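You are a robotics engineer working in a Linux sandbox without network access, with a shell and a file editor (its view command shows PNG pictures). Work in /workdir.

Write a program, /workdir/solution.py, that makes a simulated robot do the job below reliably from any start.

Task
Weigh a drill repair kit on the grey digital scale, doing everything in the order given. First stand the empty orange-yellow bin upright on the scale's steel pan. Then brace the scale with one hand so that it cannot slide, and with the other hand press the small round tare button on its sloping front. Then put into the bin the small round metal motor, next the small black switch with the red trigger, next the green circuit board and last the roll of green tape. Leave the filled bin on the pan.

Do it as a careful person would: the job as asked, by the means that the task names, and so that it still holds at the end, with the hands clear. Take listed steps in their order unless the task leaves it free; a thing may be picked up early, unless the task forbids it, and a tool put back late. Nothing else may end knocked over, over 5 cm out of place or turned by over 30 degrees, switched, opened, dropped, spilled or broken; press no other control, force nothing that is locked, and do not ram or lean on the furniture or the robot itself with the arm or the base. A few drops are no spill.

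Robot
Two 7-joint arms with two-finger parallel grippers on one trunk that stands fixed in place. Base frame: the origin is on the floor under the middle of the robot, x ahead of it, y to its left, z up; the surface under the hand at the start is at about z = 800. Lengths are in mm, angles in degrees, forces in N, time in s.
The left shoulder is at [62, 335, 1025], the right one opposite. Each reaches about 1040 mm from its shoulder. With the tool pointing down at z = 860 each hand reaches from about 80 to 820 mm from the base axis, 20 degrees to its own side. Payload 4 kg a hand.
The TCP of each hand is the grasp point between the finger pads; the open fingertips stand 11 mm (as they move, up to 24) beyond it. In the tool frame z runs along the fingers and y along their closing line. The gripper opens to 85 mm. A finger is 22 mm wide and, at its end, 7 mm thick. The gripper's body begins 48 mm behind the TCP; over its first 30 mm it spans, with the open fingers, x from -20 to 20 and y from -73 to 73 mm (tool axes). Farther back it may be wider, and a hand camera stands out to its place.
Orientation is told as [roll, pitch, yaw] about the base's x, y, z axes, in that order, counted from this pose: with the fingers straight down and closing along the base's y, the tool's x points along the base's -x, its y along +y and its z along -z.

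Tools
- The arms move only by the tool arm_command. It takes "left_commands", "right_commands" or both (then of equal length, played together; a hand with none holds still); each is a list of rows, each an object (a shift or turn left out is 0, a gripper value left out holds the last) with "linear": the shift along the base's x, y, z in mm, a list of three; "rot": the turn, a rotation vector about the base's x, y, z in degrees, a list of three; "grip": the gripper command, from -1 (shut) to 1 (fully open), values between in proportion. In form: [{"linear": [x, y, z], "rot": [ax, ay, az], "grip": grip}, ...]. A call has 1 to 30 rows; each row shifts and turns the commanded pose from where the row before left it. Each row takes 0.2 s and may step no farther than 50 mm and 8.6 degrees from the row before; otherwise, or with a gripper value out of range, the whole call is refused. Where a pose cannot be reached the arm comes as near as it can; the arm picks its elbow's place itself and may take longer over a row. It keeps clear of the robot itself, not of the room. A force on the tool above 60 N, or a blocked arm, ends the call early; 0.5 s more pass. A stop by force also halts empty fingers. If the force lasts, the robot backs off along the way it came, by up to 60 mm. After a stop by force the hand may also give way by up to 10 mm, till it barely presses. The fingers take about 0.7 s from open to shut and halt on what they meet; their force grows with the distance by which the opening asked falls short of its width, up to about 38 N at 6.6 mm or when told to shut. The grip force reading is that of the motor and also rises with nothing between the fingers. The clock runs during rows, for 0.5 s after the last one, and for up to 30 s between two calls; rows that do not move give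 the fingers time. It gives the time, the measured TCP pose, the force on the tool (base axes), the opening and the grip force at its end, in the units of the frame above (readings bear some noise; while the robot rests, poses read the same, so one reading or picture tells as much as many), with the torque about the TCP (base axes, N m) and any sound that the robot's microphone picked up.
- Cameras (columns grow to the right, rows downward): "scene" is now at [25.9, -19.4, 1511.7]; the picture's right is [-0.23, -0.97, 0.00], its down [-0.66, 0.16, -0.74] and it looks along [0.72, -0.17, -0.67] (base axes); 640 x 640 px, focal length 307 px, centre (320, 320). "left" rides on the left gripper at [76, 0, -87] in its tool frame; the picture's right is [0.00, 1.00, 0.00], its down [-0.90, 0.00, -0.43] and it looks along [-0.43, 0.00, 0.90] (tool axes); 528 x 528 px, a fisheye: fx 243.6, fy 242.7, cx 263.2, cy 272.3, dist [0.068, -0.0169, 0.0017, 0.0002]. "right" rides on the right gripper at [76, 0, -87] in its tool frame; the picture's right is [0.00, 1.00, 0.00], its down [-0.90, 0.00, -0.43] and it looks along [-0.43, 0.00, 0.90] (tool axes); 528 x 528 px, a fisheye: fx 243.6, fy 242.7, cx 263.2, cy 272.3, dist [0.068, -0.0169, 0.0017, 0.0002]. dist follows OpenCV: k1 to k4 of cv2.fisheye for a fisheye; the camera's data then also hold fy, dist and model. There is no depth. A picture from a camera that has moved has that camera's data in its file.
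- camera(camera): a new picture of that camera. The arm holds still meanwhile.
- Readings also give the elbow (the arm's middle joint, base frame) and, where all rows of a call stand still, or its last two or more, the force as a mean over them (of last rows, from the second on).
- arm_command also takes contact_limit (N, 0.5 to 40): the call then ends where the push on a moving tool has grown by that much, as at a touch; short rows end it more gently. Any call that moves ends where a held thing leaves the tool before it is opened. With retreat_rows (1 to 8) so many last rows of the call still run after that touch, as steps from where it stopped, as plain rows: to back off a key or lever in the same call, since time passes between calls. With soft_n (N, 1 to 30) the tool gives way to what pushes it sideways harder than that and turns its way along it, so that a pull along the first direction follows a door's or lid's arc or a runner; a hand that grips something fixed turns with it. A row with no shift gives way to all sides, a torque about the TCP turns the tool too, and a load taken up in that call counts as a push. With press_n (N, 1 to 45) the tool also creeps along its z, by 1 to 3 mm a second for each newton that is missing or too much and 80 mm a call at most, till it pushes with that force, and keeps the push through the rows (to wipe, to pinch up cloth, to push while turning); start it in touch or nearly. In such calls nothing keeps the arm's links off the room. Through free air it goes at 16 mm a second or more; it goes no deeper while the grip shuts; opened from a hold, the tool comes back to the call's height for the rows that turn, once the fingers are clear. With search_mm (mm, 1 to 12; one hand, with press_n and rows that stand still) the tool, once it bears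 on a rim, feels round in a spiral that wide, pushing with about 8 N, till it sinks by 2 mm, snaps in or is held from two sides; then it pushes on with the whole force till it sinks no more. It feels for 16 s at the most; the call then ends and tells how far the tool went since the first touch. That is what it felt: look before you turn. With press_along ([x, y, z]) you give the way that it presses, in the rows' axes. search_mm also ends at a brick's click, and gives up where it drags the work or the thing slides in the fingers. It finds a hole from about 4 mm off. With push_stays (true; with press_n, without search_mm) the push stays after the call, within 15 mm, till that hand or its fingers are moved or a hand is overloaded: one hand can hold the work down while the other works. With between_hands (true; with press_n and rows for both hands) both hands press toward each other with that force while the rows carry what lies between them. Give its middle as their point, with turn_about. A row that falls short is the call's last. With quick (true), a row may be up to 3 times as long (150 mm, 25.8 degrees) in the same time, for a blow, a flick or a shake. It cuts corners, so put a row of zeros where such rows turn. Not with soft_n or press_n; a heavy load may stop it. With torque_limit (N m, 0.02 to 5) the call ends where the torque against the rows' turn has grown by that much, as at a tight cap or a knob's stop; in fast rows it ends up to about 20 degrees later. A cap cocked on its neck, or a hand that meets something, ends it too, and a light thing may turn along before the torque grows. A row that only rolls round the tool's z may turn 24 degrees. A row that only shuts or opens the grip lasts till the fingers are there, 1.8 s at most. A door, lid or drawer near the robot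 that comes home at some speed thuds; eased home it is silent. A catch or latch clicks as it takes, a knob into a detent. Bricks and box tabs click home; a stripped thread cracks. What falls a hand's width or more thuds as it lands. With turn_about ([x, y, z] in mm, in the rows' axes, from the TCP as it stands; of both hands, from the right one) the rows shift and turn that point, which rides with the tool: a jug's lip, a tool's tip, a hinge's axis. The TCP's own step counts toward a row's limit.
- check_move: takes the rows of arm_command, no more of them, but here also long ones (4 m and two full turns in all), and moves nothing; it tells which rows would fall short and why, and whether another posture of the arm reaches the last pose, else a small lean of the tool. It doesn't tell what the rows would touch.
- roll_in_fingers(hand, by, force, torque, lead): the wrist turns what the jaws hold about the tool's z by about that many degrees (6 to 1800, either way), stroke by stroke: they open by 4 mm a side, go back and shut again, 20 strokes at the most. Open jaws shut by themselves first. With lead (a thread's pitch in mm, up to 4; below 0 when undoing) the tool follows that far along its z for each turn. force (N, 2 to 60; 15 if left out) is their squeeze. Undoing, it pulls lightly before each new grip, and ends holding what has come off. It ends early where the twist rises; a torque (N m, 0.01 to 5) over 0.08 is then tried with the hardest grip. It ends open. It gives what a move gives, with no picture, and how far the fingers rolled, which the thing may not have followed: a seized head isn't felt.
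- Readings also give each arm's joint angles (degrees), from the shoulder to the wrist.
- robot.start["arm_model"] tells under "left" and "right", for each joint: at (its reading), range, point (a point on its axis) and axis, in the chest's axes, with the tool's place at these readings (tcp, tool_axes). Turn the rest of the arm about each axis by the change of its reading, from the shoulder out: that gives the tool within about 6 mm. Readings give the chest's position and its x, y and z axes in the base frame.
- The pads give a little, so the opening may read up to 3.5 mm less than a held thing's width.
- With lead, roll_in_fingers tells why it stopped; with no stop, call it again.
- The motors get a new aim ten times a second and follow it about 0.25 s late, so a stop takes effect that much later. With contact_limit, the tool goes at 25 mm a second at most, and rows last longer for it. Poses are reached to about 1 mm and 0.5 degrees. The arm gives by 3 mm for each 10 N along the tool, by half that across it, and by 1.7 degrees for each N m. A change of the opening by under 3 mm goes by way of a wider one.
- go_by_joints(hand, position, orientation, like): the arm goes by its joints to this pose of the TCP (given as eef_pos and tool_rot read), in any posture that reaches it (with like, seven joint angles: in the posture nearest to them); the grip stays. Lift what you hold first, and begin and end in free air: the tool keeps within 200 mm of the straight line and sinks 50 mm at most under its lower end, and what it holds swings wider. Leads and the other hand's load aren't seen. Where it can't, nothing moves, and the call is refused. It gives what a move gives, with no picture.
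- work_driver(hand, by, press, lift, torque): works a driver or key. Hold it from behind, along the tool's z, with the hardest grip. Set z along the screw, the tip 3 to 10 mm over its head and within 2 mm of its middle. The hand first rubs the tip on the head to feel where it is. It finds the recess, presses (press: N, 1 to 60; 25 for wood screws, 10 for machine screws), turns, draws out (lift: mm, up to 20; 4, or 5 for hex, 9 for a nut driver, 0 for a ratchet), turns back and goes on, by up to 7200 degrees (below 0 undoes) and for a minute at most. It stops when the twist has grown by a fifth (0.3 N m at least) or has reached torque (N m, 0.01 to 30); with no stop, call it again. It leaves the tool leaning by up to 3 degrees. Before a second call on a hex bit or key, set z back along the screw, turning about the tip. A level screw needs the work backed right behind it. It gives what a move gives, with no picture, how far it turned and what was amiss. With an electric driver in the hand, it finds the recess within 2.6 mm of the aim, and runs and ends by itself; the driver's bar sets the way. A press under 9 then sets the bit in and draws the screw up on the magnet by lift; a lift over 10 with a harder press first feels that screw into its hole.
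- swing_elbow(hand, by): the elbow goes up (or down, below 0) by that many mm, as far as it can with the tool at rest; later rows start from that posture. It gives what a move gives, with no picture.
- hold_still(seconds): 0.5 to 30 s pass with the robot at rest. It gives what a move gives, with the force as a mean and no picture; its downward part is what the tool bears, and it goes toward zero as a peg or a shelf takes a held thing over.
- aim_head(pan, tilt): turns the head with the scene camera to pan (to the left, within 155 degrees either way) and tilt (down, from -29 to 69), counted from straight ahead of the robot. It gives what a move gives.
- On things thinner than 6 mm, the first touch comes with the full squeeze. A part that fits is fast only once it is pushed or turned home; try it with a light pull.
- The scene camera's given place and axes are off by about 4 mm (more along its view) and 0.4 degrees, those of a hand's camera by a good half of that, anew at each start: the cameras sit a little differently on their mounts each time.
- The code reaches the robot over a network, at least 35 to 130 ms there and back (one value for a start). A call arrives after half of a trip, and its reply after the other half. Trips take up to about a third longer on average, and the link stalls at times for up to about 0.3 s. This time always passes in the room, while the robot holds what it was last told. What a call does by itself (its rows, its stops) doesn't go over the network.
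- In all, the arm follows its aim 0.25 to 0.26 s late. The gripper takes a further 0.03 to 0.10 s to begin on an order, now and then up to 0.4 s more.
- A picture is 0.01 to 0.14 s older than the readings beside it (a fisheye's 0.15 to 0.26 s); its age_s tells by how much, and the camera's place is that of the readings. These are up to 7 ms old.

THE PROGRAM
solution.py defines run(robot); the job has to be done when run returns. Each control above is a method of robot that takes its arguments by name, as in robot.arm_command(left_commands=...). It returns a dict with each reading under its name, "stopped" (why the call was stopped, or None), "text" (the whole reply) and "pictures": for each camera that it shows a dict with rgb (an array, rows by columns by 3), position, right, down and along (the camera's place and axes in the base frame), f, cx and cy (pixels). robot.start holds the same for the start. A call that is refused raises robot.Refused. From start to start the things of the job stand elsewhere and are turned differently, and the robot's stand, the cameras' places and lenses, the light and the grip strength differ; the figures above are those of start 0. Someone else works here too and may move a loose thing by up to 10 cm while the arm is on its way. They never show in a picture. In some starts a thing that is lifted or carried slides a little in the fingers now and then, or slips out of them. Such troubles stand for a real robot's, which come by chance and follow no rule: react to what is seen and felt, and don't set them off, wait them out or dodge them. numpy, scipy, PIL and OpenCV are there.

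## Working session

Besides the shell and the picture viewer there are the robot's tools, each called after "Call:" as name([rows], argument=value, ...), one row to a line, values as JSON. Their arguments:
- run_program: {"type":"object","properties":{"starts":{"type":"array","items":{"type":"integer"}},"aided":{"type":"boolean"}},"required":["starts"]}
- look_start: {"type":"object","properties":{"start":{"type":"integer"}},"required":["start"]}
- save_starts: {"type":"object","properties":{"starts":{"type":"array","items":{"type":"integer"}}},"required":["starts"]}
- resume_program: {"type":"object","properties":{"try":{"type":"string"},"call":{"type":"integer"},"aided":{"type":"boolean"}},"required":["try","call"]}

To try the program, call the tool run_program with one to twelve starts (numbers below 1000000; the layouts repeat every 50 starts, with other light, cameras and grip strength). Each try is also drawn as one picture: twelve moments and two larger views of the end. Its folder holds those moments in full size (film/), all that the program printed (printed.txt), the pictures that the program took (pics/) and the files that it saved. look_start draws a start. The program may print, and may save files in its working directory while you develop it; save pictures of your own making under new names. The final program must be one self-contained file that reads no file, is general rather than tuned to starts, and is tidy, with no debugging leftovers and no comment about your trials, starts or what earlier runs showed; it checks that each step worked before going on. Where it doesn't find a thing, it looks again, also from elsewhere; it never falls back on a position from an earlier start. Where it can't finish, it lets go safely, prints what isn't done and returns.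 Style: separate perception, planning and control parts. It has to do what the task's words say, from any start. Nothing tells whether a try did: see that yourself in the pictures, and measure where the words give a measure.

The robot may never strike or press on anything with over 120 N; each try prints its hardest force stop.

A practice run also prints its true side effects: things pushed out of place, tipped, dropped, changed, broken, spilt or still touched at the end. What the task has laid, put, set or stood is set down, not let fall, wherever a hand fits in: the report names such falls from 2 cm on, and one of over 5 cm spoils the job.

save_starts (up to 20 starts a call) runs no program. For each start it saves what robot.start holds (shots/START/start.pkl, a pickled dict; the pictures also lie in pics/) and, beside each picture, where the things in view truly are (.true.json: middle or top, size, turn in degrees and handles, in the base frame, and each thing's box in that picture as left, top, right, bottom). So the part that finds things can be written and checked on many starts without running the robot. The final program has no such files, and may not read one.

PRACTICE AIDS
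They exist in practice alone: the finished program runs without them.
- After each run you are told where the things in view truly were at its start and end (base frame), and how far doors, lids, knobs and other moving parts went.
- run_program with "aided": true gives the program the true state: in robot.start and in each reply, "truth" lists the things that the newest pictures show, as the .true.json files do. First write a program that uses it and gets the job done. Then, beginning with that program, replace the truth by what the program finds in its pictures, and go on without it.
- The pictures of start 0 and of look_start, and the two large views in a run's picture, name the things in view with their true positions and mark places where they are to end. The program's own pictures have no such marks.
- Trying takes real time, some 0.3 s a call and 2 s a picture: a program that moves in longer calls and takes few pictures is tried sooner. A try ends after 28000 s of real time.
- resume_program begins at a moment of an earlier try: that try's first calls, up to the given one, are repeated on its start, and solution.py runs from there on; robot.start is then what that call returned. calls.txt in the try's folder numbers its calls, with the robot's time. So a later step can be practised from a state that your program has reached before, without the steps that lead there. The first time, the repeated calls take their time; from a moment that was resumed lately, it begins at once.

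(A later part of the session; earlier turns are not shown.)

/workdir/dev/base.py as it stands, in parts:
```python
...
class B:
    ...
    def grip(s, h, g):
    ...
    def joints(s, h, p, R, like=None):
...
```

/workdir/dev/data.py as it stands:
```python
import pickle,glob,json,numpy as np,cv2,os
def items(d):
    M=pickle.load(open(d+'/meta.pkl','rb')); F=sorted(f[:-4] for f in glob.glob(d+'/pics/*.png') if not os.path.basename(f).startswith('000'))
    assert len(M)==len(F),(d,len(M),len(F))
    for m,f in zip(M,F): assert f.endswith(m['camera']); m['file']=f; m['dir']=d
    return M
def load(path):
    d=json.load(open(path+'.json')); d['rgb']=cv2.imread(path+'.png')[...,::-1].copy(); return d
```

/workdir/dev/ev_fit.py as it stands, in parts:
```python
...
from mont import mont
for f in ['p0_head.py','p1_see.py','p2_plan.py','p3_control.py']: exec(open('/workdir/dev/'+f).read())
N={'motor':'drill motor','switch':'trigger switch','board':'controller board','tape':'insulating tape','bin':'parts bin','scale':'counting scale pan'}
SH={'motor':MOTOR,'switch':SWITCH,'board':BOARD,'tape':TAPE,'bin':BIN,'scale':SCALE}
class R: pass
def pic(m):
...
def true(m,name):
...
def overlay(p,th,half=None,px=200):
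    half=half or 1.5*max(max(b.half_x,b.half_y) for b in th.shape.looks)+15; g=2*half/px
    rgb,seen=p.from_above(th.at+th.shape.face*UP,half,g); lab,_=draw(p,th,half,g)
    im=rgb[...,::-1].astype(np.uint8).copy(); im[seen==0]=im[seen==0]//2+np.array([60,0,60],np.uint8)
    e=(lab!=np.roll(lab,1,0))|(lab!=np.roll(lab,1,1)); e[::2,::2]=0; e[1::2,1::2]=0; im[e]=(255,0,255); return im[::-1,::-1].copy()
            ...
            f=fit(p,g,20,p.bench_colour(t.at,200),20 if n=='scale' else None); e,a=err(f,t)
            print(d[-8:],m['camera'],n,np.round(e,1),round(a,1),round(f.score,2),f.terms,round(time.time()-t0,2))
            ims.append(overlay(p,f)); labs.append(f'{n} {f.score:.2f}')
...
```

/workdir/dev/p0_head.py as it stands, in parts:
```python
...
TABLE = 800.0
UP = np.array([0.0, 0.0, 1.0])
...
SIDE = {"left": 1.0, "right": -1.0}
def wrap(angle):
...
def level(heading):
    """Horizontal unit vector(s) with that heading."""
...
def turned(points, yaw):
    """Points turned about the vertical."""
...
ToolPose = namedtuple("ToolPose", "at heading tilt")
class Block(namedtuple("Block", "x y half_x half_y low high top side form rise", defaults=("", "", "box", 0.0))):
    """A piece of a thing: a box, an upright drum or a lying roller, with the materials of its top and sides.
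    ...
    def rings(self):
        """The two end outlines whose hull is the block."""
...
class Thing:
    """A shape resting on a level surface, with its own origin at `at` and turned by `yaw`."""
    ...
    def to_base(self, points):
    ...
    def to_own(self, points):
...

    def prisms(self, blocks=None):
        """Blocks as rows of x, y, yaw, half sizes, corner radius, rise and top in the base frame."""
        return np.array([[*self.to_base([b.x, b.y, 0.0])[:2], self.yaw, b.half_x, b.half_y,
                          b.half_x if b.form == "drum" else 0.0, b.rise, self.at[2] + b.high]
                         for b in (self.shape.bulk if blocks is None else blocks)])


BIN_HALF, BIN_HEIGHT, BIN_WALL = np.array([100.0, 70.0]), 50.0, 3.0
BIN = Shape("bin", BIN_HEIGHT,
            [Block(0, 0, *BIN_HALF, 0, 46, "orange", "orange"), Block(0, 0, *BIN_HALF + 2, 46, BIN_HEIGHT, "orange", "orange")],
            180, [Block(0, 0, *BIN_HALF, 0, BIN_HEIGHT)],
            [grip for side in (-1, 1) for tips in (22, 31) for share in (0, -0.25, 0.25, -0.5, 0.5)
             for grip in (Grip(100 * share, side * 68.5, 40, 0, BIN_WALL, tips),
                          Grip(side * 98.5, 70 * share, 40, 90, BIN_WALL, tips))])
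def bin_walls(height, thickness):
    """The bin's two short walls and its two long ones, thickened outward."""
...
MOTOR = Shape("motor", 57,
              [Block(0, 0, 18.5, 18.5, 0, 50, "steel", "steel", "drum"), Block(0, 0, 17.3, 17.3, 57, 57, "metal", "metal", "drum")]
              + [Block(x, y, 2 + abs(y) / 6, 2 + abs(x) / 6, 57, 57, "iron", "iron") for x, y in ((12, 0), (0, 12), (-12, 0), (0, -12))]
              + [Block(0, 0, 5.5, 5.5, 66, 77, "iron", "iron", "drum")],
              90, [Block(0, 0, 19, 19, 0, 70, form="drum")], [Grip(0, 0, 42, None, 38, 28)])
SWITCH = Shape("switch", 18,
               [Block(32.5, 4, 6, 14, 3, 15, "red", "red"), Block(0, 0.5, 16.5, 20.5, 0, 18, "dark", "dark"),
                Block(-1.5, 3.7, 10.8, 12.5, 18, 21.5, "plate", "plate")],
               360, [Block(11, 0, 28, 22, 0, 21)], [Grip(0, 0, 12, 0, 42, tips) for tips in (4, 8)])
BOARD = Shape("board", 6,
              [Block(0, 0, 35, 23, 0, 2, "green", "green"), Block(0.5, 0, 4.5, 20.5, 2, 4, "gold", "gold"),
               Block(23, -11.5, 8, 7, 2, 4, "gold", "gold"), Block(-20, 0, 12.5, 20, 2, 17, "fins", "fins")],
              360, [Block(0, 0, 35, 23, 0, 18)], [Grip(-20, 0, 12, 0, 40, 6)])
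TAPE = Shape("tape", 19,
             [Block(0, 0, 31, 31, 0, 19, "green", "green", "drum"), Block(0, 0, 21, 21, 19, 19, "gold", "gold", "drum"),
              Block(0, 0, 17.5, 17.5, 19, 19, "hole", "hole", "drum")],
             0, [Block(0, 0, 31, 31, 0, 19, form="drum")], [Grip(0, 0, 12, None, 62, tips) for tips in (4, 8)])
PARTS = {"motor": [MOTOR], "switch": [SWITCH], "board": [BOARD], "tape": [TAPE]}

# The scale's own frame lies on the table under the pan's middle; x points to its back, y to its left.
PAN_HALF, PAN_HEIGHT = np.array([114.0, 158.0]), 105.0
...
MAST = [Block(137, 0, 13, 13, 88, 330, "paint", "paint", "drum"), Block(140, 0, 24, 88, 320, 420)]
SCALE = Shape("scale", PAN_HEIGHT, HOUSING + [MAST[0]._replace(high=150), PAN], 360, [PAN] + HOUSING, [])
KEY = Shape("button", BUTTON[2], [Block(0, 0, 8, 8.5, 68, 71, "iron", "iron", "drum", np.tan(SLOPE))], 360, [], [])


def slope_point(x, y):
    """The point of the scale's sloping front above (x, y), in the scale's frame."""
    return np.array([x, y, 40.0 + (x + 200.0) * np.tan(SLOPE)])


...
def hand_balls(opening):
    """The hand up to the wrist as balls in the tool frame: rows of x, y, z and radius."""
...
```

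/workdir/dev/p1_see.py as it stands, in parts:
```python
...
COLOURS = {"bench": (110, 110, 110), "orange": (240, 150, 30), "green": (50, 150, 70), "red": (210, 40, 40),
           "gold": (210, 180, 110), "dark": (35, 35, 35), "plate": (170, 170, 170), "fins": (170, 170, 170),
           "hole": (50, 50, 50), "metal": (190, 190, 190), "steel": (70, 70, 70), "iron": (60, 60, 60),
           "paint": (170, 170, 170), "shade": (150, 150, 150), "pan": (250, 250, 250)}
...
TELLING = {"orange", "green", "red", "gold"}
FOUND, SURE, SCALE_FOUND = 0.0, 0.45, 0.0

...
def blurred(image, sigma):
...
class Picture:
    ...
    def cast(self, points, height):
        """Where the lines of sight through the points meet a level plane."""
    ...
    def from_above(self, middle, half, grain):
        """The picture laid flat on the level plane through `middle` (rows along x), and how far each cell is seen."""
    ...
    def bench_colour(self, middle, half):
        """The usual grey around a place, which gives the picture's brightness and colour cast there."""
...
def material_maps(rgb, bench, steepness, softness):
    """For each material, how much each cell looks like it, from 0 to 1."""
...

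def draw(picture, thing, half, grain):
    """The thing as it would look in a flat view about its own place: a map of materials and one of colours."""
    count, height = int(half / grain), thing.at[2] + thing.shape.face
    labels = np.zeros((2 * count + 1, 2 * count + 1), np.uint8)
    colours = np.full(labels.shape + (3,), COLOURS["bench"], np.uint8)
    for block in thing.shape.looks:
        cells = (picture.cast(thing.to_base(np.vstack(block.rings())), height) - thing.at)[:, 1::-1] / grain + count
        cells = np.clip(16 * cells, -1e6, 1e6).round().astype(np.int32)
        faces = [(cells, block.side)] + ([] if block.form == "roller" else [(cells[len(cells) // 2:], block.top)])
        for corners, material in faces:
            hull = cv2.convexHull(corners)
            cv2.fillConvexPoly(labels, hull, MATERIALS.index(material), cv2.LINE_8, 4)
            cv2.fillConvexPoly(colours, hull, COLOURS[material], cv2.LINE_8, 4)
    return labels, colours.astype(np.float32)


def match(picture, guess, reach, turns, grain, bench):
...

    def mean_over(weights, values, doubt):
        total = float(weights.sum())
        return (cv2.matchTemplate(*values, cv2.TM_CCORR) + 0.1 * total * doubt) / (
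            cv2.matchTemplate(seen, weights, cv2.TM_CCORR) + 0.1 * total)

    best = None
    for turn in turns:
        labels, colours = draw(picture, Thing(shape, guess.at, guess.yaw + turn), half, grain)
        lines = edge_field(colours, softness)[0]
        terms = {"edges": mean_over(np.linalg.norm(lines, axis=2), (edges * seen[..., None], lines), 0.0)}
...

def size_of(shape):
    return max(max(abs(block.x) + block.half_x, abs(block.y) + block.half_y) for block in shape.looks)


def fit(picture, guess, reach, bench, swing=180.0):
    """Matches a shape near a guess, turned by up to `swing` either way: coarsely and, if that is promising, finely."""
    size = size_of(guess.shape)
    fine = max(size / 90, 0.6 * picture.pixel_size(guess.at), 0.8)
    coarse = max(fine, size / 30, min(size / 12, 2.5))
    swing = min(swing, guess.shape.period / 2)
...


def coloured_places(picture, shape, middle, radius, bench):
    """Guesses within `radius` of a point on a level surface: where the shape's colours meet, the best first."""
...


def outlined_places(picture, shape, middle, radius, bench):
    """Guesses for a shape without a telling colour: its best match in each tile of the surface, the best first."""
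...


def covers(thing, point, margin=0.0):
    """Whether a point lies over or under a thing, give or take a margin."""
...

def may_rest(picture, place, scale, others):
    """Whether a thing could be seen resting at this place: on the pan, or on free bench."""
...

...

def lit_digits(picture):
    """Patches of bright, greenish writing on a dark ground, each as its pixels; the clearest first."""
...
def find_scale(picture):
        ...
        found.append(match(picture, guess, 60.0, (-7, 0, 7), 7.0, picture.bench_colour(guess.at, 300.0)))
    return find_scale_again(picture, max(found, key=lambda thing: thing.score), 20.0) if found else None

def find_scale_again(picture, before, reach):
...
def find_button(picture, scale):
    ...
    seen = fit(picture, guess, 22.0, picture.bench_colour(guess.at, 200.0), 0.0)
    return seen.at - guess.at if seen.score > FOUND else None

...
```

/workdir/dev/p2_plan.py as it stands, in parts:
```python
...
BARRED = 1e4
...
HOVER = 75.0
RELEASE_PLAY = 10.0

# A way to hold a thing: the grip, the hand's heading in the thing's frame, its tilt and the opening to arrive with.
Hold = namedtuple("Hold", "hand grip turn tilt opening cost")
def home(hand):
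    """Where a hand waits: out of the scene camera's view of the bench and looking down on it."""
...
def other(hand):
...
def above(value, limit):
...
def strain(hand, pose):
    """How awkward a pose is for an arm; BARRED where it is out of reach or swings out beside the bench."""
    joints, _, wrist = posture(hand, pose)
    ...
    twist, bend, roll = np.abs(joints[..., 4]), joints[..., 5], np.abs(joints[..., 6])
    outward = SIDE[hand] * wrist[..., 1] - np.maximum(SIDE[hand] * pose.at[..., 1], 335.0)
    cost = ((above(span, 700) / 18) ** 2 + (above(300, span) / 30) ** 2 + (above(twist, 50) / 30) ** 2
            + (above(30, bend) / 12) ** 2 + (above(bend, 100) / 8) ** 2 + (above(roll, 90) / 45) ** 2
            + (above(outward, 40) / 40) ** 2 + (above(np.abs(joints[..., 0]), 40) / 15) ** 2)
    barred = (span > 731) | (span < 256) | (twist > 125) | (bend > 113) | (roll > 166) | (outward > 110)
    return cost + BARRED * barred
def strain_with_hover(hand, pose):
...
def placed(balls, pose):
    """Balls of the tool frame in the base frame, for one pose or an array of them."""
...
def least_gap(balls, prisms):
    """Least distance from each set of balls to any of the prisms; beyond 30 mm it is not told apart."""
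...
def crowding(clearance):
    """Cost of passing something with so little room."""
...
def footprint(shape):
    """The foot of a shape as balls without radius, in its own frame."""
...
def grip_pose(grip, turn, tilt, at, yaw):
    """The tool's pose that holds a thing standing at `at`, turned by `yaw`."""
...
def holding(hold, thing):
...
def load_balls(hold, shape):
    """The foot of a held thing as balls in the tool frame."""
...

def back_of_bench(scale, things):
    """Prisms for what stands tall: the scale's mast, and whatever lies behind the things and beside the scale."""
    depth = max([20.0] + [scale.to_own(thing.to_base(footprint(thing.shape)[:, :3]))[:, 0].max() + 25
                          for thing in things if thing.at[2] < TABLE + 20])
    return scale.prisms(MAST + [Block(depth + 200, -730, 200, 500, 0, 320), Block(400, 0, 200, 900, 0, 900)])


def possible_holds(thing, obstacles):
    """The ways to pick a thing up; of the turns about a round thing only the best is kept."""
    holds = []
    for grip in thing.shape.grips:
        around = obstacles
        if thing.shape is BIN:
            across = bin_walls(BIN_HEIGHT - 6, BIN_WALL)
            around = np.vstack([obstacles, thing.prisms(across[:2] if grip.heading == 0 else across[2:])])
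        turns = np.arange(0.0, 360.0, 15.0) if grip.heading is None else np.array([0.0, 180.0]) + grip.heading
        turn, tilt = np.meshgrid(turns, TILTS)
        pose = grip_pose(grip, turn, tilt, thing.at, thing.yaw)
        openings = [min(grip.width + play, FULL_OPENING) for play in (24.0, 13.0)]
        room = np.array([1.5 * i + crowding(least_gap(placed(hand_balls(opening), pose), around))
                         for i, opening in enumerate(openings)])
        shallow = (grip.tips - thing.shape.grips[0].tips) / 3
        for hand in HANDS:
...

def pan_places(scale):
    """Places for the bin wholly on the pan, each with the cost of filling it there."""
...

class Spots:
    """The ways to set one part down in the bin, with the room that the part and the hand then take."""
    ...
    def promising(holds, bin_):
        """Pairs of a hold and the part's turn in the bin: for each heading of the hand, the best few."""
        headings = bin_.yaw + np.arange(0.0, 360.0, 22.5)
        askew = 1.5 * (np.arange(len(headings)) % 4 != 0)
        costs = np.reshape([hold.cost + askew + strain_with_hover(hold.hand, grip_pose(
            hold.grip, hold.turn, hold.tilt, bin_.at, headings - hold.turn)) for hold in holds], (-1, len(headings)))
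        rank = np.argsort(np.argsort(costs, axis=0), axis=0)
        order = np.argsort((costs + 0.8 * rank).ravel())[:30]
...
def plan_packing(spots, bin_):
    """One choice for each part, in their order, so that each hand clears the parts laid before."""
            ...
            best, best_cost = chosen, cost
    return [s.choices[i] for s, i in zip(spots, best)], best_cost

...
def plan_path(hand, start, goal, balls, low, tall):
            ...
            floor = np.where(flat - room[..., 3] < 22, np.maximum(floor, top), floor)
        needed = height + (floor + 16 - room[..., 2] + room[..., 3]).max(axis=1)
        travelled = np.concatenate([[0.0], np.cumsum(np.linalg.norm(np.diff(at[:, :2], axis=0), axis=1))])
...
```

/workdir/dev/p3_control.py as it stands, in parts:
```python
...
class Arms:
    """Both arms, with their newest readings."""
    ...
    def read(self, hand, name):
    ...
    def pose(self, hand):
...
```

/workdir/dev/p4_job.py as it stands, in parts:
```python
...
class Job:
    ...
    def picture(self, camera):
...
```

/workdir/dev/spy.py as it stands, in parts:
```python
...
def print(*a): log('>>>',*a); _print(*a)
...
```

```bash
cd /workdir/dev && sed -i 's/KEY = Shape("button", BUTTON\[2\], \[Block(0, 0, 8, 8.5/KEY = Shape("button", BUTTON[2], [Block(2.5, 0, 8, 8.5/' p0_head.py && cat > ev_hand.py <<'EOF'
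import sys; args=sys.argv[1:]
exec(open('/workdir/dev/ev_fit.py').read().split("if __name__")[0])
for d in args:
    M=data.items(d); o=d[-7:]; rel={}
    for m in M:
        r=m['reading']; c=m['camera']
        if c=='scene' or m['tag']!='put_into_bin/carry_and_set' or r[c+'_grip_force']<8: continue
        R_=R(); R_.start=r; pose=Arms(R_).pose(c)
        for n in PARTS:
            t=[t for t in m['truth'] if t['name']==N[n]]
            if not t or np.linalg.norm(np.array(t[0]['centre'])-pose.at)>50: continue
            t=t[0]; h={'motor':28.5,'switch':9,'board':9,'tape':9.5}[n]; th=Thing(SH[n],np.array(t['centre'])-h*UP,t['yaw'])
            if th.at[2]<900: continue
            p=pic(m); b=p.bench_colour(th.at,200.)
            F=[fit(p,Thing(th.shape,th.at+[4,-4,dz],th.yaw),14,b,8) for dz in (-6,0,6)]
            k=int(np.argmax([f.score for f in F])); e=turned(F[k].at-th.at,-pose.heading)
            o+=f" |{n[:2]} t{t['tilt']} {e[0]:.0f},{e[1]:.0f},{e[2]:.0f} "+'/'.join(f'{100*f.score:.0f}' for f in F)
    print(o,flush=True)
EOF
export OMP_NUM_THREADS=1 OPENBLAS_NUM_THREADS=1
(python3 ev_hand.py ../runs/007_start{0,1,2,3} ../runs/008_start{4,5,6,7} &  python3 ev_hand.py ../runs/008_start{9,10,11,12,13,14,15,16}; wait); python3 ev.py ../runs/00[78]* | grep -v "^\.\./" | cut -c1-100 | tr '\n' ';'
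```

```text
_start9 |mo t1 1,-2,6 47/58/60 |sw t0 0,1,0 63/64/59 |bo t1 -0,2,0 50/60/52 |ta t1 0,2,0 57/74/55
_start0 |mo t0 -1,1,0 50/56/49 |sw t0 -1,-1,0 56/58/51 |bo t1 -1,1,0 56/57/52 |ta t0 1,2,0 66/68/51
start10 |mo t0 1,1,0 53/62/60 |sw t18 2,-1,-6 64/62/52 |bo t1 -1,0,0 47/59/54 |ta t1 -1,0,0 52/71/58
_start1 |mo t0 1,0,-6 60/57/48 |sw t3 -0,0,-6 66/62/49 |bo t0 -1,1,-6 56/55/42 |ta t1 0,1,-6 70/62/48
start11 |mo t1 -1,1,0 59/60/53 |sw t0 -1,1,-6 62/61/53 |bo t0 -2,1,0 56/57/50 |ta t0 -2,1,-6 72/60/48
_start2 |mo t0 1,-1,0 54/57/49 |sw t0 -0,-0,-6 64/59/47 |bo t0 -1,-1,-6 59/55/50 |ta t1 -3,-0,-6 68/64/46
start12 |mo t0 -4,-2,0 52/52/47 |sw t0 -7,-2,0 44/53/39 |bo t0 -6,-1,-6 54/52/49 |ta t0 -6,-2,-6 69/67/53
_start3 |mo t0 1,1,0 46/57/46 |sw t4 0,3,0 56/59/51 |bo t1 -1,3,0 32/35/34 |ta t0 0,3,0 55/70/50
start13 |mo t0 0,1,0 52/60/57 |sw t0 2,-2,0 62/65/57 |bo t1 1,1,0 50/56/55 |ta t0 1,1,0 60/75/56
_start4 |mo t1 -1,2,-6 61/60/53 |sw t1 -1,2,-6 63/59/52 |bo t4 -2,3,-6 62/60/50 |ta t0 -2,3,-6 71/60/47
start14 |mo t0 0,1,-6 64/63/56 |sw t0 -0,1,-6 66/62/49 |bo t1 1,1,0 60/61/51 |ta t0 1,1,-6 69/58/45
_start5 |mo t0 1,-2,6 51/51/56 |sw t0 -1,-1,0 51/60/54 |bo t0 0,-2,6 44/50/60 |ta t0 -0,-2,6 52/64/68
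start15 |mo t0 -2,2,0 51/56/54 |sw t0 7,-0,-6 66/59/51 |bo t0 -1,1,0 52/58/53 |ta t1 -2,2,0 59/68/51
_start6 |mo t1 -1,-1,0 52/57/53 |sw t0 -5,0,-6 66/65/54 |bo t1 -1,-1,0 50/55/50 |ta t0 -2,-0,0 60/73/57
start16 |mo t0 -1,2,0 56/62/55 |sw t0 -1,1,0 61/66/59 |bo t1 -1,3,0 53/59/54 |ta t0 -0,3,0 62/73/55
_start7 |mo t0 0,-0,0 54/56/47 |sw t4 1,-2,0 65/68/61 |bo t0 -1,1,0 53/58/50 |ta t0 -3,1,-6 70/61/46
   23:bin slid [ 2.  1. -3.] t1;   24:bin slid [ 2. -0. -4.] t1;   53:put_into_bin/pick motor moved [-62. -18.   0.] t0;   55:put_into_bin/pick motor moved [-33.  -9.   0.] t0;   22:bin slid [ 2.  0. -5.] t0;   23:bin slid [ 2. -1. -5.] t0;   64:motor slid [ 2.  1. -3.] t0;   65:motor slid [ 1.  1. -4.] t0;   82:into_bin/carry_and_set bin moved [ 18. -79.   0.] t0;   82:into_bin/carry_and_set motor moved [  7. -83.   0.] t0;   82:switch slid [  7.  -1. -10.] t18;   83:switch slid [  7.  -1. -10.] t18;   22:bin slid [ 0.  1. -4.] t0;   23:bin slid [ 0.  1. -4.] t0;
```

```bash
cd /workdir && grep -h "stopped\|left the\|slip" runs/008*/log.txt | grep -v "the force on the tool changed" | cut -c1-260 | head; grep -n "search" runs/008*/log.txt | grep -v survey | cut -c1-200 | head -5; ls runs/008_start5; grep -B8 -A3 "carry_and_set/search/views PIC" runs/008_start5/log.txt | cut -c1-220 | head -30
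```

```text
115 put_into_bin/carry_and_set/shift L t 187.4 [392.9, 435.8, 850.0] [0, 20, -92] F [-0.8, 0.6, -0.1] op 0.0 q [40, 32, 56, 127, -13, 30, -66] stopped in row 3 (left hand): the held thing left the tool; the commanded pose is now the 
runs/008_start5/log.txt:126:120 put_into_bin/carry_and_set/search/views/park/go/follow L t 193.7 [329.2, 370.9, 1199.2] [0, 15, 165] F [0.0, 1.1, 0.0] op 72.3 q [76, -34, 39, 94, 27, 98, -17] 
runs/008_start5/log.txt:127:121 put_into_bin/carry_and_set/search/views/park/go/raise_elbow L t 196.5 [328.9, 369.9, 1199.2] [0, 15, 165] F [-0.5, 0.1, 0.6] op 72.3 q [16, -17, 21, 93, 1, 89, 20] 
runs/008_start5/log.txt:128:122 put_into_bin/carry_and_set/search/views/aim_head R t 197.6 [330.0, -370.6, 1200.8] [0, 15, -165] F [-0.9, 0.0, -0.2] op 0.1 q [-13, -15, 3, 92, -7, 90, 31] 
runs/008_start5/log.txt:129:123 put_into_bin/carry_and_set/search/views PIC scene 
calls.txt
film
film.png
log.txt
meta.pkl
pics
printed.txt
solution.py
115 put_into_bin/carry_and_set/shift L t 187.4 [392.9, 435.8, 850.0] [0, 20, -92] F [-0.8, 0.6, -0.1] op 0.0 q [40, 32, 56, 127, -13, 30, -66] stopped in row 3 (left hand): the held thing left the tool; the commanded pos
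116 put_into_bin/carry_and_set PIC left  tape:[393, 440, 809] y154.0 t0
117 put_into_bin/carry_and_set/let_go/set_opening L t 188.8 [392.9, 435.8, 849.9] [0, 20, -92] F [0.0, 0.0, -0.1] op 72.3 q [40, 32, 56, 127, -13, 30, -66] 
118 put_into_bin/carry_and_set/let_go/rise/shift L t 190.2 [393.6, 436.4, 925.3] [0, 20, -92] F [-0.4, 0.1, 0.5] op 72.3 q [51, 24, 68, 121, -4, 44, -71] 
119 put_into_bin/carry_and_set PIC left 
120 put_into_bin/carry_and_set/search/views/park/go/follow L t 193.7 [329.2, 370.9, 1199.2] [0, 15, 165] F [0.0, 1.1, 0.0] op 72.3 q [76, -34, 39, 94, 27, 98, -17] 
121 put_into_bin/carry_and_set/search/views/park/go/raise_elbow L t 196.5 [328.9, 369.9, 1199.2] [0, 15, 165] F [-0.5, 0.1, 0.6] op 72.3 q [16, -17, 21, 93, 1, 89, 20] 
122 put_into_bin/carry_and_set/search/views/aim_head R t 197.6 [330.0, -370.6, 1200.8] [0, 15, -165] F [-0.9, 0.0, -0.2] op 0.1 q [-13, -15, 3, 92, -7, 90, 31] 
123 put_into_bin/carry_and_set/search/views PIC scene 
124 put_into_bin/pick/travel/set_opening L t 199.2 [328.8, 369.9, 1199.2] [0, 15, 165] F [-0.6, -0.4, 0.5] op 85.2 q [16, -17, 21, 93, 1, 89, 20] 
125 put_into_bin/pick/travel/go/follow L t 202.4 [393.6, 434.2, 901.4] [0, 20, -101] F [1.1, 0.5, -1.4] op 85.2 q [14, 15, 17, 125, 25, 39, -96] 
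126 put_into_bin/pick PIC left 
```

```bash
cd /workdir/dev && python3 - <<'EOF'
def sub(f,a,b):
    s=open(f).read(); assert s.count(a)==1,(f,a,s.count(a)); open(f,'w').write(s.replace(a,b))
def between(f,a,b,new):
    s=open(f).read(); i=s.index(a); j=s.index(b,i) if b else len(s); open(f,'w').write(s[:i]+new+s[j:])
# ---- models
sub('p0_head.py','''    def prisms(self, blocks=None):''','''    def moved_with(self, before, after):
        """The thing as it stands when what carries it has moved from `before` to `after`."""
        return Thing(self.shape, after.to_base(before.to_own(self.at)), self.yaw + after.yaw - before.yaw)

    def on_bench(self):
        return self.at[2] < TABLE + PAN_HEIGHT / 2

    def prisms(self, blocks=None):''')
sub('p0_head.py','''PARTS = {"motor": [MOTOR], "switch": [SWITCH], "board": [BOARD], "tape": [TAPE]}
''','''SHAPES = {"bin": [BIN], "tape": [TAPE], "board": [BOARD], "switch": [SWITCH], "motor": [MOTOR]}
PARTS = ("motor", "switch", "board", "tape")
''')
sub('p0_head.py','''def slope_point(x, y):''','''def size_of(shape):
    return max(max(abs(block.x) + block.half_x, abs(block.y) + block.half_y) for block in shape.looks)


def is_round(shape):
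    return shape.bulk[0].form == "drum"


def slope_point(x, y):''')
# ---- perception
sub('p1_see.py','FOUND, SURE, SCALE_FOUND = 0.0, 0.45, 0.0','''
# Scores of a match: enough for a thing with telling colours, for one without, for the scale, and beyond doubt.
FOUND, GREY_FOUND, SCALE_FOUND, SURE = 0.42, 0.52, 0.38, 0.58''')
between('p1_see.py','def size_of(shape):','def fit(','')
between('p1_see.py','def coloured_places(','def outlined_places','''def telling_colours(shape):
    return TELLING & {block.top for block in shape.looks}


def coloured_places(picture, shape, middle, radius, bench):
    """Guesses within `radius` of a point on a level surface: where the shape's colours meet, the best first."""
    size, colours = size_of(shape), telling_colours(shape)
    grain = max(3.0, size / 12)
    rgb, seen = picture.from_above(middle + 0.7 * shape.face * UP, radius + size, grain)
    maps = material_maps(rgb, bench, np.zeros_like(seen), 1.0)
    presence = np.prod([blurred(maps[name] * seen, 0.5 * size / grain) for name in colours], axis=0) ** (1 / len(colours))
    if shape is not BIN:
        presence -= blurred(presence, size / grain)
    peaks = np.argwhere((presence == cv2.dilate(presence, np.ones((9, 9), np.uint8))) & (presence > 0.01))
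    shifts = grain * (peaks[np.argsort(-presence[tuple(peaks.T)])] - len(presence) // 2)
    return [Thing(shape, middle + [*shift, 0.0], 0.0) for shift in shifts if np.hypot(*shift) < radius]


''')
between('p1_see.py','def may_rest(','def lit_digits','''def may_rest(picture, guess, scale, others):
    """Whether a thing could be seen resting at this place: on the pan or on the bench, and not on other things."""
    if any(covers(thing, guess.at, 6.0) for thing in others if thing.on_bench() == guess.on_bench()):
        return False
    if not guess.on_bench():
        return bool(np.all(np.abs(scale.to_own(guess.at)[:2]) < PAN_HALF + 40))
    sight = [picture.cast(guess.at + 15 * UP, TABLE + height) for height in (15, 50, PAN_HEIGHT)]
    return not (any(covers(scale, point) for point in sight) or scale.to_own(guess.at)[0] > 330)


def best_of(things):
    """The best of the matches that are good enough, or None."""
    return max((thing for thing in things if thing and thing.score > (FOUND if telling_colours(thing.shape) else GREY_FOUND)),
               key=lambda thing: thing.score, default=None)


def find(picture, shapes, middle, radius, scale, others):
    """The thing within `radius` of a point on a level surface, resting in one of these shapes; or None."""
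    bench, found = picture.bench_colour(middle, max(radius, 200.0)), []
    for shape in shapes:
        guesses = (coloured_places if telling_colours(shape) else outlined_places)(picture, shape, middle, radius, bench)
        for guess in [guess for guess in guesses if may_rest(picture, guess, scale, others)][:4]:
            seen = fit(picture, guess, 0.8 * size_of(shape) + 8, bench)
            if may_rest(picture, seen, scale, others):
                found.append(seen)
                if seen.score > SURE:
                    return seen
    return best_of(found)


def find_in_place(picture, before):
    """The best match of a thing close to where it was."""
    seen = fit(picture, before, 18.0, picture.bench_colour(before.at, 200.0), 45.0 if is_round(before.shape) else 20.0)
    return turned_least(seen, before)


def find_again(picture, before, shapes, scale, others):
    """A thing that was seen before: at its place, or else not far from it; or None."""
    seen = find_in_place(picture, before)
    if seen.score < SURE:
        seen = best_of([seen, find(picture, shapes, before.at, 140.0, scale, others)])
    return seen and turned_least(seen, before)


def turned_least(seen, before):
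    """Of the turns in which a thing looks the same, the one nearest to what it had before."""
    if seen.shape is not before.shape:
        return seen
    period = seen.shape.period
    turn = 0.0 if is_round(seen.shape) else (seen.yaw - before.yaw + period / 2) % period - period / 2
    return Thing(seen.shape, seen.at, before.yaw + turn, seen.score)


def distance_between(one, another):
    """How far a thing's outline has moved between two sightings."""
    if one.shape is not another.shape:
        return np.inf
    return np.linalg.norm(one.at - another.at) + np.radians(abs(wrap(one.yaw - another.yaw))) * size_of(one.shape) / 2


def find_newcomer(picture, bin_, contents):
    """The middle of a patch on the bin's floor that is neither bin nor part of its known contents; or None."""
    grain, middle = 2.0, bin_.at + 12 * UP
    rgb, seen = picture.from_above(middle, 124.0, grain)
    strange = seen * (1 - material_maps(rgb, picture.bench_colour(bin_.at, 200.0), np.zeros_like(seen), 1.0)["orange"]) > 0.5
    cells = middle + grain * np.dstack([*np.indices(seen.shape) - len(seen) // 2, np.zeros_like(seen)])
    for height in (middle[2], bin_.at[2] + BIN_HEIGHT):
        strange &= np.all(np.abs(bin_.to_own(picture.cast(cells, height))[..., :2]) < BIN_HALF - 6, axis=-1)
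    for thing in contents:
        known = draw(picture, thing, 124.0, grain, middle)[0]
        strange &= cv2.dilate(known, np.ones((7, 7), np.uint8)) == 0
    strange = cv2.morphologyEx(strange.astype(np.uint8), cv2.MORPH_OPEN, np.ones((5, 5), np.uint8))
    _, patches, sizes, _ = cv2.connectedComponentsWithStats(strange)
    areas = grain ** 2 * sizes[1:, cv2.CC_STAT_AREA]
    return cells[patches == 1 + areas.argmax()].mean(axis=0) - 9 * UP if areas.max(initial=0) > 450 else None


''')
between('p1_see.py','def draw(picture','    for block in thing.shape.looks:','''def draw(picture, thing, half, grain, middle):
    """The thing as it would look in the flat view about `middle`: a map of materials and one of colours."""
    count = int(half / grain)
    labels = np.zeros((2 * count + 1, 2 * count + 1), np.uint8)
    colours = np.full(labels.shape + (3,), COLOURS["bench"], np.uint8)
''')
sub('p1_see.py','np.vstack(block.rings())), height) - thing.at)','np.vstack(block.rings())), middle[2]) - middle)')
sub('p1_see.py','guess.yaw + turn), half, grain)','guess.yaw + turn), half, grain, middle)')
sub('p1_see.py','''    return find_scale_again(picture, max(found, key=lambda thing: thing.score), 20.0) if found else None''','''    return find_scale_again(picture, max(found, key=lambda thing: thing.score), 20.0) if found else None''')
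sub('p1_see.py','return seen.at - guess.at if seen.score > FOUND else None','return seen.at - guess.at if seen.score > GREY_FOUND else None')
sub('ev_fit.py','lab,_=draw(p,th,half,g)','lab,_=draw(p,th,half,g,th.at+th.shape.face*UP)')
sub('ev_fit.py',"f.terms,","getattr(f,'terms',''),")
# ---- planning
sub('p2_plan.py','''    outward = SIDE[hand] * wrist[..., 1] - np.maximum(SIDE[hand] * pose.at[..., 1], 335.0)
''','''    outward = SIDE[hand] * wrist[..., 1] - np.maximum(SIDE[hand] * pose.at[..., 1], 335.0)
    apart = np.linalg.norm((wrist - home(other(hand)).at)[..., :2], axis=-1)
''')
sub('p2_plan.py','''(above(np.abs(joints[..., 0]), 40) / 15) ** 2)
    barred = (span > 731) | (span < 256) | (twist > 125) | (bend > 113) | (roll > 166) | (outward > 110)''','''(above(np.abs(joints[..., 0]), 40) / 15) ** 2 + (above(260, apart) / 20) ** 2)
    barred = (span > 731) | (span < 256) | (twist > 125) | (bend > 113) | (roll > 166) | (outward > 110) | (apart < 180)''')
sub('p2_plan.py','''"""How awkward a pose is for an arm; BARRED where it is out of reach or swings out beside the bench."""''','''"""How awkward a pose is; BARRED where the arm cannot reach it, swings out beside the bench or meets the other."""''')
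between('p2_plan.py','def back_of_bench(','def possible_holds','''def back_of_bench(scale, things):
    """Prisms for what stands tall: the scale's mast, and whatever lies behind the things and beside the scale."""
    depth = max([20.0] + [scale.to_own(thing.to_base(footprint(thing.shape)[:, :3]))[:, 0].max() + 25
                          for thing in things if thing.on_bench()])
    return scale.prisms(MAST + [Block(depth + 200, -730, 200, 500, 0, 320), Block(400, 0, 200, 900, 0, 900)])


def plan_scale_view(scale):
    """A hand and its pose for a close look at the scale."""
    views = [(hand, ToolPose(scale.to_base([-back, 0.0, 260.0]), scale.yaw + turn, 35.0), back / 200 + abs(turn) / 30)
             for hand in HANDS for back in (200.0, 260.0, 320.0) for turn in (-30.0, 0.0, 30.0)]
    return min(views, key=lambda view: strain(*view[:2]) + view[2])[:2]


def plan_bin_view(hand, bin_, heading, tilt):
    """A pose, much like the given one, from which the hand's camera sees the bin beyond the fingers."""
    views = [ToolPose(bin_.at + 145 * UP - back * level(heading + turn), heading + turn, tilt)
             for back in (110.0, 140.0, 80.0, 170.0, 40.0) for turn in (0.0, -25.0, 25.0)]
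    return min(views, key=lambda view: above(strain(hand, view), 4.0))


''')
between('p2_plan.py','def pan_places(scale):','class Spots','''def pan_margin(scale, at, yaw):
    """How far the corners of the bin, at one place or at many, stay inside the pan's edge."""
    corners = np.asarray(at)[..., None, :] + turned(BIN.bulk[0].rings()[0], np.asarray(yaw)[..., None])
    return (PAN_HALF - np.abs(scale.to_own(corners)[..., :2])).min(axis=(-1, -2))


def pan_places(scale):
    """Places for the bin wholly on the pan, each with the cost of filling it there."""
    yaws = np.concatenate([np.arange(-25.0, 26.0, 5.0) + 90, [-4.0, 0.0, 4.0]])
    x, y, yaw = (a.ravel() for a in np.meshgrid([0.0, -12.0, -24.0], [-24.0, -12.0, 0.0, 12.0, 24.0], yaws))
    at, yaw = scale.to_base(np.column_stack([x, y, np.full(len(x), PAN_HEIGHT)])), yaw + scale.yaw
    margin = pan_margin(scale, at, yaw)
    filling = np.min([strain_with_hover(hand, ToolPose(at + 30 * UP + 15 * level(yaw + way), yaw + way, tilt))
                      + (tilt / 15) ** 2 for hand in HANDS for way in (-90, 90) for tilt in range(0, 50, 4)], axis=0)
    cost = filling + (np.hypot(x, y) / 25) ** 2 + (above(20.0, margin) / 6) ** 2
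    keep = margin > 6
    return np.tile(at[keep], (2, 1)), np.concatenate([yaw[keep], yaw[keep] + 180]), np.tile(cost[keep], 2)


def plan_bin(bin_, holds, scale):
    """The hold and the place on the pan that suit each other best, or None. A bin on the pan is turned little."""
    at, yaw, place_cost = pan_places(scale)
    if not bin_.on_bench():
        place_cost = place_cost + (wrap(yaw - bin_.yaw) / 15) ** 2
    best, best_cost = None, BARRED
    for hold in holds:
        if hold.cost + place_cost.min() > best_cost:
            break
        off_middle = abs(hold.grip.x if hold.grip.heading == 0 else hold.grip.y)
        pose = grip_pose(hold.grip, hold.turn, hold.tilt, at, yaw)
        cost = hold.cost + (off_middle / 25) ** 2 + place_cost + strain_with_hover(hold.hand, pose)
        if cost.min() < best_cost:
            cost = cost + crowding(least_gap(placed(hand_balls(30.0), pose), scale.prisms(MAST)) - 10)
            i = cost.argmin()
            if cost[i] < best_cost:
                best, best_cost = (hold, Thing(BIN, at[i], yaw[i])), cost[i]
    return best


def bin_reach(holds, bin_):
    """Headings of the hand over the bin, and the cost of each hold with each of them."""
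    headings = bin_.yaw + np.arange(0.0, 360.0, 22.5)
    askew = 1.5 * (np.arange(len(headings)) % 4 != 0)
    return headings, np.reshape([hold.cost + askew + strain_with_hover(hold.hand, grip_pose(
        hold.grip, hold.turn, hold.tilt, bin_.at, headings - hold.turn)) for hold in holds], (-1, len(headings)))


def plan_relay(part, holds, bin_, scale, obstacles):
    """For a part that no hold takes to the bin well: a hold and a better place on the bench; or None."""
    best, best_cost = None, bin_reach(holds, bin_)[1].min(initial=BARRED) - RELAY_GAIN
    start, front = np.array([*part.at[:2], TABLE]), scale.to_base([-290.0, 0.0, 0.0])
    for share, turn in itertools.product((0.0, 0.25, 0.5, 0.75, 1.0), np.arange(0.0, 360.0, 30.0)):
        place = Thing(part.shape, start + share * (front - start), part.yaw + turn)
        for hold in holds[:40:3]:
            cost = hold.cost + share + strain_with_hover(hold.hand, holding(hold, place))
            if cost < best_cost:
                balls = np.vstack([hand_balls(hold.opening), load_balls(hold, part.shape)])
                cost += crowding(least_gap(placed(balls, holding(hold, place)), obstacles) - 8)
                if cost < best_cost:
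                    cost += bin_reach(possible_holds(place, obstacles), bin_)[1].min(initial=BARRED)
                    if cost < best_cost:
                        best, best_cost = (hold, place), cost
                    break
    return best


''')
between('p2_plan.py','''        headings = bin_.yaw + np.arange(0.0, 360.0, 22.5)
        askew = 1.5 * (np.arange(len(headings)) % 4 != 0)
        costs = np.reshape''','        rank = np.argsort','''        headings, costs = bin_reach(holds, bin_)
''')
sub('p2_plan.py','RELEASE_PLAY = 10.0\n','RELEASE_PLAY = 10.0\nRELAY_GAIN = 20.0\n')
sub('p2_plan.py','(floor + 16 - room','(floor + 26 - room')
sub('p2_plan.py','return [s.choices[i] for s, i in zip(spots, best)], best_cost','return [s.choices[i] for s, i in zip(spots, best)]')
EOF
cat > tplan.py <<'EOF'
import json,sys,time
exec(open('p0_head.py').read()); exec(open('p2_plan.py').read())
NAMES={'drill motor':MOTOR,'trigger switch':SWITCH,'controller board':BOARD,'insulating tape':TAPE,'parts bin':BIN}
def truth(s):
    T={}
    for c in ['scene','left','right']:
        for t in json.load(open(f'/workdir/shots/{s}/pics/000_{c}.true.json'))['things']: T.setdefault(t['name'],t)
    th={sh.name:Thing(sh,[*T[n]['centre'][:2],800],T[n]['yaw']) for n,sh in NAMES.items()}
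    p=T['counting scale pan']; return Thing(SCALE,[*p['top'][:2],800],p['yaw']+90),th
if __name__=='__main__':
  for s in [int(a) for a in sys.argv[1:]] or range(50):
    scale,th=truth(s); t0=time.time(); tall=back_of_bench(scale,th.values())
    def obst(but): return np.vstack([scale.prisms(),tall]+[t.prisms() for n,t in th.items() if n not in but])
    r=plan_bin(th['bin'],possible_holds(th['bin'],obst(['bin'])),scale)
    if r is None: print(s,'NO BIN'); continue
    hold,b=r
    o=f"{s:2d} bin {hold.hand[0]}{hold.tilt} c{hold.cost:.0f}+{strain_with_hover(hold.hand,holding(hold,b)):.0f}"
    th['bin']=b; order=list(PARTS); walls=np.vstack([b.prisms(bin_walls(42,60)),scale.prisms(MAST)]); H=[]
    for i,n in enumerate(order):
        ob=obst(order[:i+1]); h=possible_holds(th[n],ob); t1=time.time(); r=plan_relay(th[n],h,b,scale,ob)
        if r: o+=f" RELAY {n} {r[0].hand[0]}{r[0].tilt} c{r[0].cost:.0f} by{np.round(r[1].at-th[n].at)[:2]} {wrap(r[1].yaw-th[n].yaw):.0f} {time.time()-t1:.1f}s"; th[n]=r[1]; h=possible_holds(r[1],ob)
        H.append(h)
    sp=[Spots(th[n].shape,h,b,walls) for n,h in zip(order,H)]
    if min(len(x.cost) for x in sp)==0: print(o,'NO SPOT',[len(x.cost) for x in sp]); continue
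    ch=plan_packing(sp,b); o+=' |'
    for i,(h,t) in enumerate(ch):
        balls=placed(np.vstack([hand_balls(h.grip.width+RELEASE_PLAY),load_balls(h,t.shape)]),holding(h,t))
        g=least_gap(balls,np.vstack([walls]+[x.prisms() for _,x in ch[:i]])); p=holding(h,t); v=plan_bin_view(h.hand,b,p.heading,p.tilt)
        o+=f" {h.hand[0]}{h.tilt}:c{h.cost:.0f}:g{g:.0f}"+(f':V{strain(h.hand,v):.0f},{np.linalg.norm((v.at-b.at)[:2]):.0f}' if strain(h.hand,v)>4 or abs(np.linalg.norm((v.at-b.at)[:2])-110)>1 else '')
    print(o,f'| {time.time()-t0:.0f}s',flush=True)
EOF
export OMP_NUM_THREADS=1 OPENBLAS_NUM_THREADS=1; (python3 tplan.py $(seq 0 24) > t0.txt & python3 tplan.py $(seq 25 49) > t1.txt; wait); cat t0.txt t1.txt
```

```text
 0 bin r10 c0+0 | l27:c2:g5 r20:c3:g8 r-20:c2:g7:V3,40 r10:c0:g8 | 11s
 1 bin r41 c9+2 | l48:c6:g7 l41:c7:g2 l34:c5:g6 l34:c3:g1 | 15s
 2 bin l0 c0+0 | l20:c1:g13 l10:c0:g7 l20:c1:g7 l20:c1:g5 | 13s
 3 bin r20 c1+0 | l0:c0:g8 l0:c0:g7 l0:c0:g8 l0:c0:g5 | 17s
 4 bin r48 c6+0 | l48:c6:g8 l34:c10:g7 l41:c10:g6 l34:c3:g1 | 15s
 5 bin l10 c1+0 | l20:c1:g13 l10:c2:g7 l10:c0:g7 l20:c1:g2 | 15s
 6 bin l27 c2+0 | l20:c1:g8 l10:c0:g6 l10:c0:g7 l20:c1:g7 | 15s
 7 bin r10 c0+0 | l20:c1:g14 r27:c3:g3 r-20:c2:g6:V10015,40 l10:c1:g7 | 13s
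 8 bin l34 c12+2 RELAY switch l10 c11 by[-24. -72.] 150 6.1s | l48:c6:g8 l48:c5:g2 l41:c3:g6 l41:c5:g1 | 20s
 9 bin r20 c2+0 | r34:c3:g7 l20:c2:g7 l20:c1:g7 l20:c1:g2 | 18s
10 bin r20 c1+0 | r27:c2:g7 r20:c2:g13 r27:c2:g6 r27:c2:g6 | 15s
11 bin r34 c5+0 | l41:c5:g8 l27:c5:g7 l27:c5:g7 l27:c2:g2 | 16s
12 bin r34 c4+0 | l20:c1:g9 l10:c1:g7 l20:c1:g7 l27:c2:g7 | 13s
13 bin r20 c1+0 | l27:c2:g7 r34:c3:g7 l20:c4:g7 l20:c1:g7 | 11s
14 bin l34 c2+0 | l41:c4:g8 l34:c8:g6 l34:c4:g3 l41:c4:g2 | 8s
15 bin l34 c17+0 | l41:c4:g8 r48:c6:g7 l27:c2:g2 l34:c4:g5 | 16s
16 bin l27 c2+0 | l34:c4:g7 l27:c2:g8 l27:c6:g5 l20:c1:g3 | 11s
17 bin l27 c2+1 | l27:c2:g7 l20:c2:g7 l20:c2:g7 l27:c3:g3 | 17s
18 bin l34 c3+0 | l34:c4:g7 l34:c5:g7 l27:c2:g7 l27:c2:g2 | 14s
19 bin r0 c0+0 | l20:c1:g8 l0:c0:g7 l0:c0:g7 l10:c0:g7 | 13s
20 bin l20 c2+0 | l-10:c1:g8 l0:c0:g7 l10:c1:g7 l0:c0:g8 | 14s
21 bin l27 c2+0 RELAY switch l0 c0 by[151.  76.] 60 7.8s | l34:c3:g8 l34:c3:g7 l27:c2:g7 l27:c2:g2 | 19s
22 bin l41 c5+0 | l27:c2:g7 l20:c1:g2 l27:c11:g7 l27:c2:g7 | 11s
23 bin r0 c0+0 | r20:c1:g9 r10:c0:g7 r-10:c1:g4:V10011,40 r10:c0:g8 | 9s
24 bin r48 c5+0 | l27:c2:g10 l27:c5:g7 l34:c3:g10 l27:c2:g2 | 12s
25 bin r10 c0+0 | l10:c1:g8 l10:c1:g6 r-20:c5:g7:V3,40 l10:c0:g7 | 13s
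26 bin l10 c1+0 | l10:c1:g8 l0:c0:g7 l10:c0:g7 l10:c1:g7 | 15s
27 bin r41 c6+0 | l48:c6:g6 l41:c7:g10 l34:c4:g3 l34:c3:g1 | 13s
28 bin r20 c1+0 | r41:c4:g8 r27:c4:g7 r27:c4:g7 r20:c1:g2 | 16s
29 bin r20 c1+0 | l20:c2:g7 l27:c3:g7 l27:c5:g7 l20:c1:g2 | 18s
30 bin r10 c0+0 | r20:c1:g8 r20:c2:g7 r-20:c2:g7:V10006,40 r20:c1:g2 | 15s
31 bin l27 c2+0 | l34:c4:g14 l34:c6:g6 l27:c2:g7 l27:c2:g2 | 18s
32 bin r10 c0+1 | r27:c2:g7 l20:c1:g13 r20:c3:g5 r27:c2:g3 | 15s
33 bin l41 c10+0 | r55:c6:g8 l48:c7:g2 l48:c14:g3 l41:c5:g1 | 12s
34 bin r10 c0+0 | l20:c1:g7 l-20:c3:g7:V10017,40 r-20:c2:g7:V10006,40 r20:c2:g6 | 13s
35 bin r20 c1+0 | l10:c0:g8 l10:c1:g9 l10:c2:g7 l10:c0:g8 | 16s
36 bin r34 c4+0 RELAY board r0 c0 by[ 17. 109.] 90 5.0s | r41:c4:g6 l34:c4:g9 l27:c2:g5 l27:c2:g2 | 19s
37 bin r27 c2+1 | r48:c5:g6 l27:c3:g6 l34:c2:g3 l41:c4:g5 | 11s
38 bin l20 c1+0 | l20:c1:g8 l20:c1:g2 l27:c2:g7 l27:c2:g7 | 9s
39 bin l27 c2+0 | l27:c2:g9 l-20:c2:g10:V1,40 l10:c2:g6 l10:c0:g7 | 9s
40 bin l27 c2+0 | l20:c1:g9 l10:c0:g2 l-20:c2:g8:V2,40 l10:c1:g8 | 14s
41 bin r55 c10+0 | l20:c1:g7 l27:c2:g7 l20:c1:g7 l20:c1:g7 | 10s
42 bin r20 c1+0 | l10:c0:g8 l10:c0:g7 l10:c1:g7 l20:c1:g2 | 12s
43 bin r41 c6+0 | l41:c4:g8 r48:c6:g7 l34:c8:g8 l34:c4:g5 | 15s
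44 bin l10 c0+0 | l10:c0:g8 l10:c0:g6 l10:c1:g7 l10:c0:g7 | 14s
45 bin l0 c0+0 | l20:c2:g14 l10:c0:g7 l20:c2:g7 l20:c1:g2 | 13s
46 bin r41 c3+0 | l0:c0:g8 l10:c0:g7 l20:c2:g7 l0:c0:g8 | 13s
47 bin r10 c0+0 | l0:c0:g14 l0:c0:g9 l10:c0:g6 l0:c1:g8 | 13s
48 bin l10 c1+0 | l20:c1:g9 l20:c2:g6 l55:c19:g6 l10:c0:g6 | 12s
49 bin l20 c1+0 | l10:c2:g10 l0:c0:g7 l0:c0:g8 l0:c0:g7 | 11s
```

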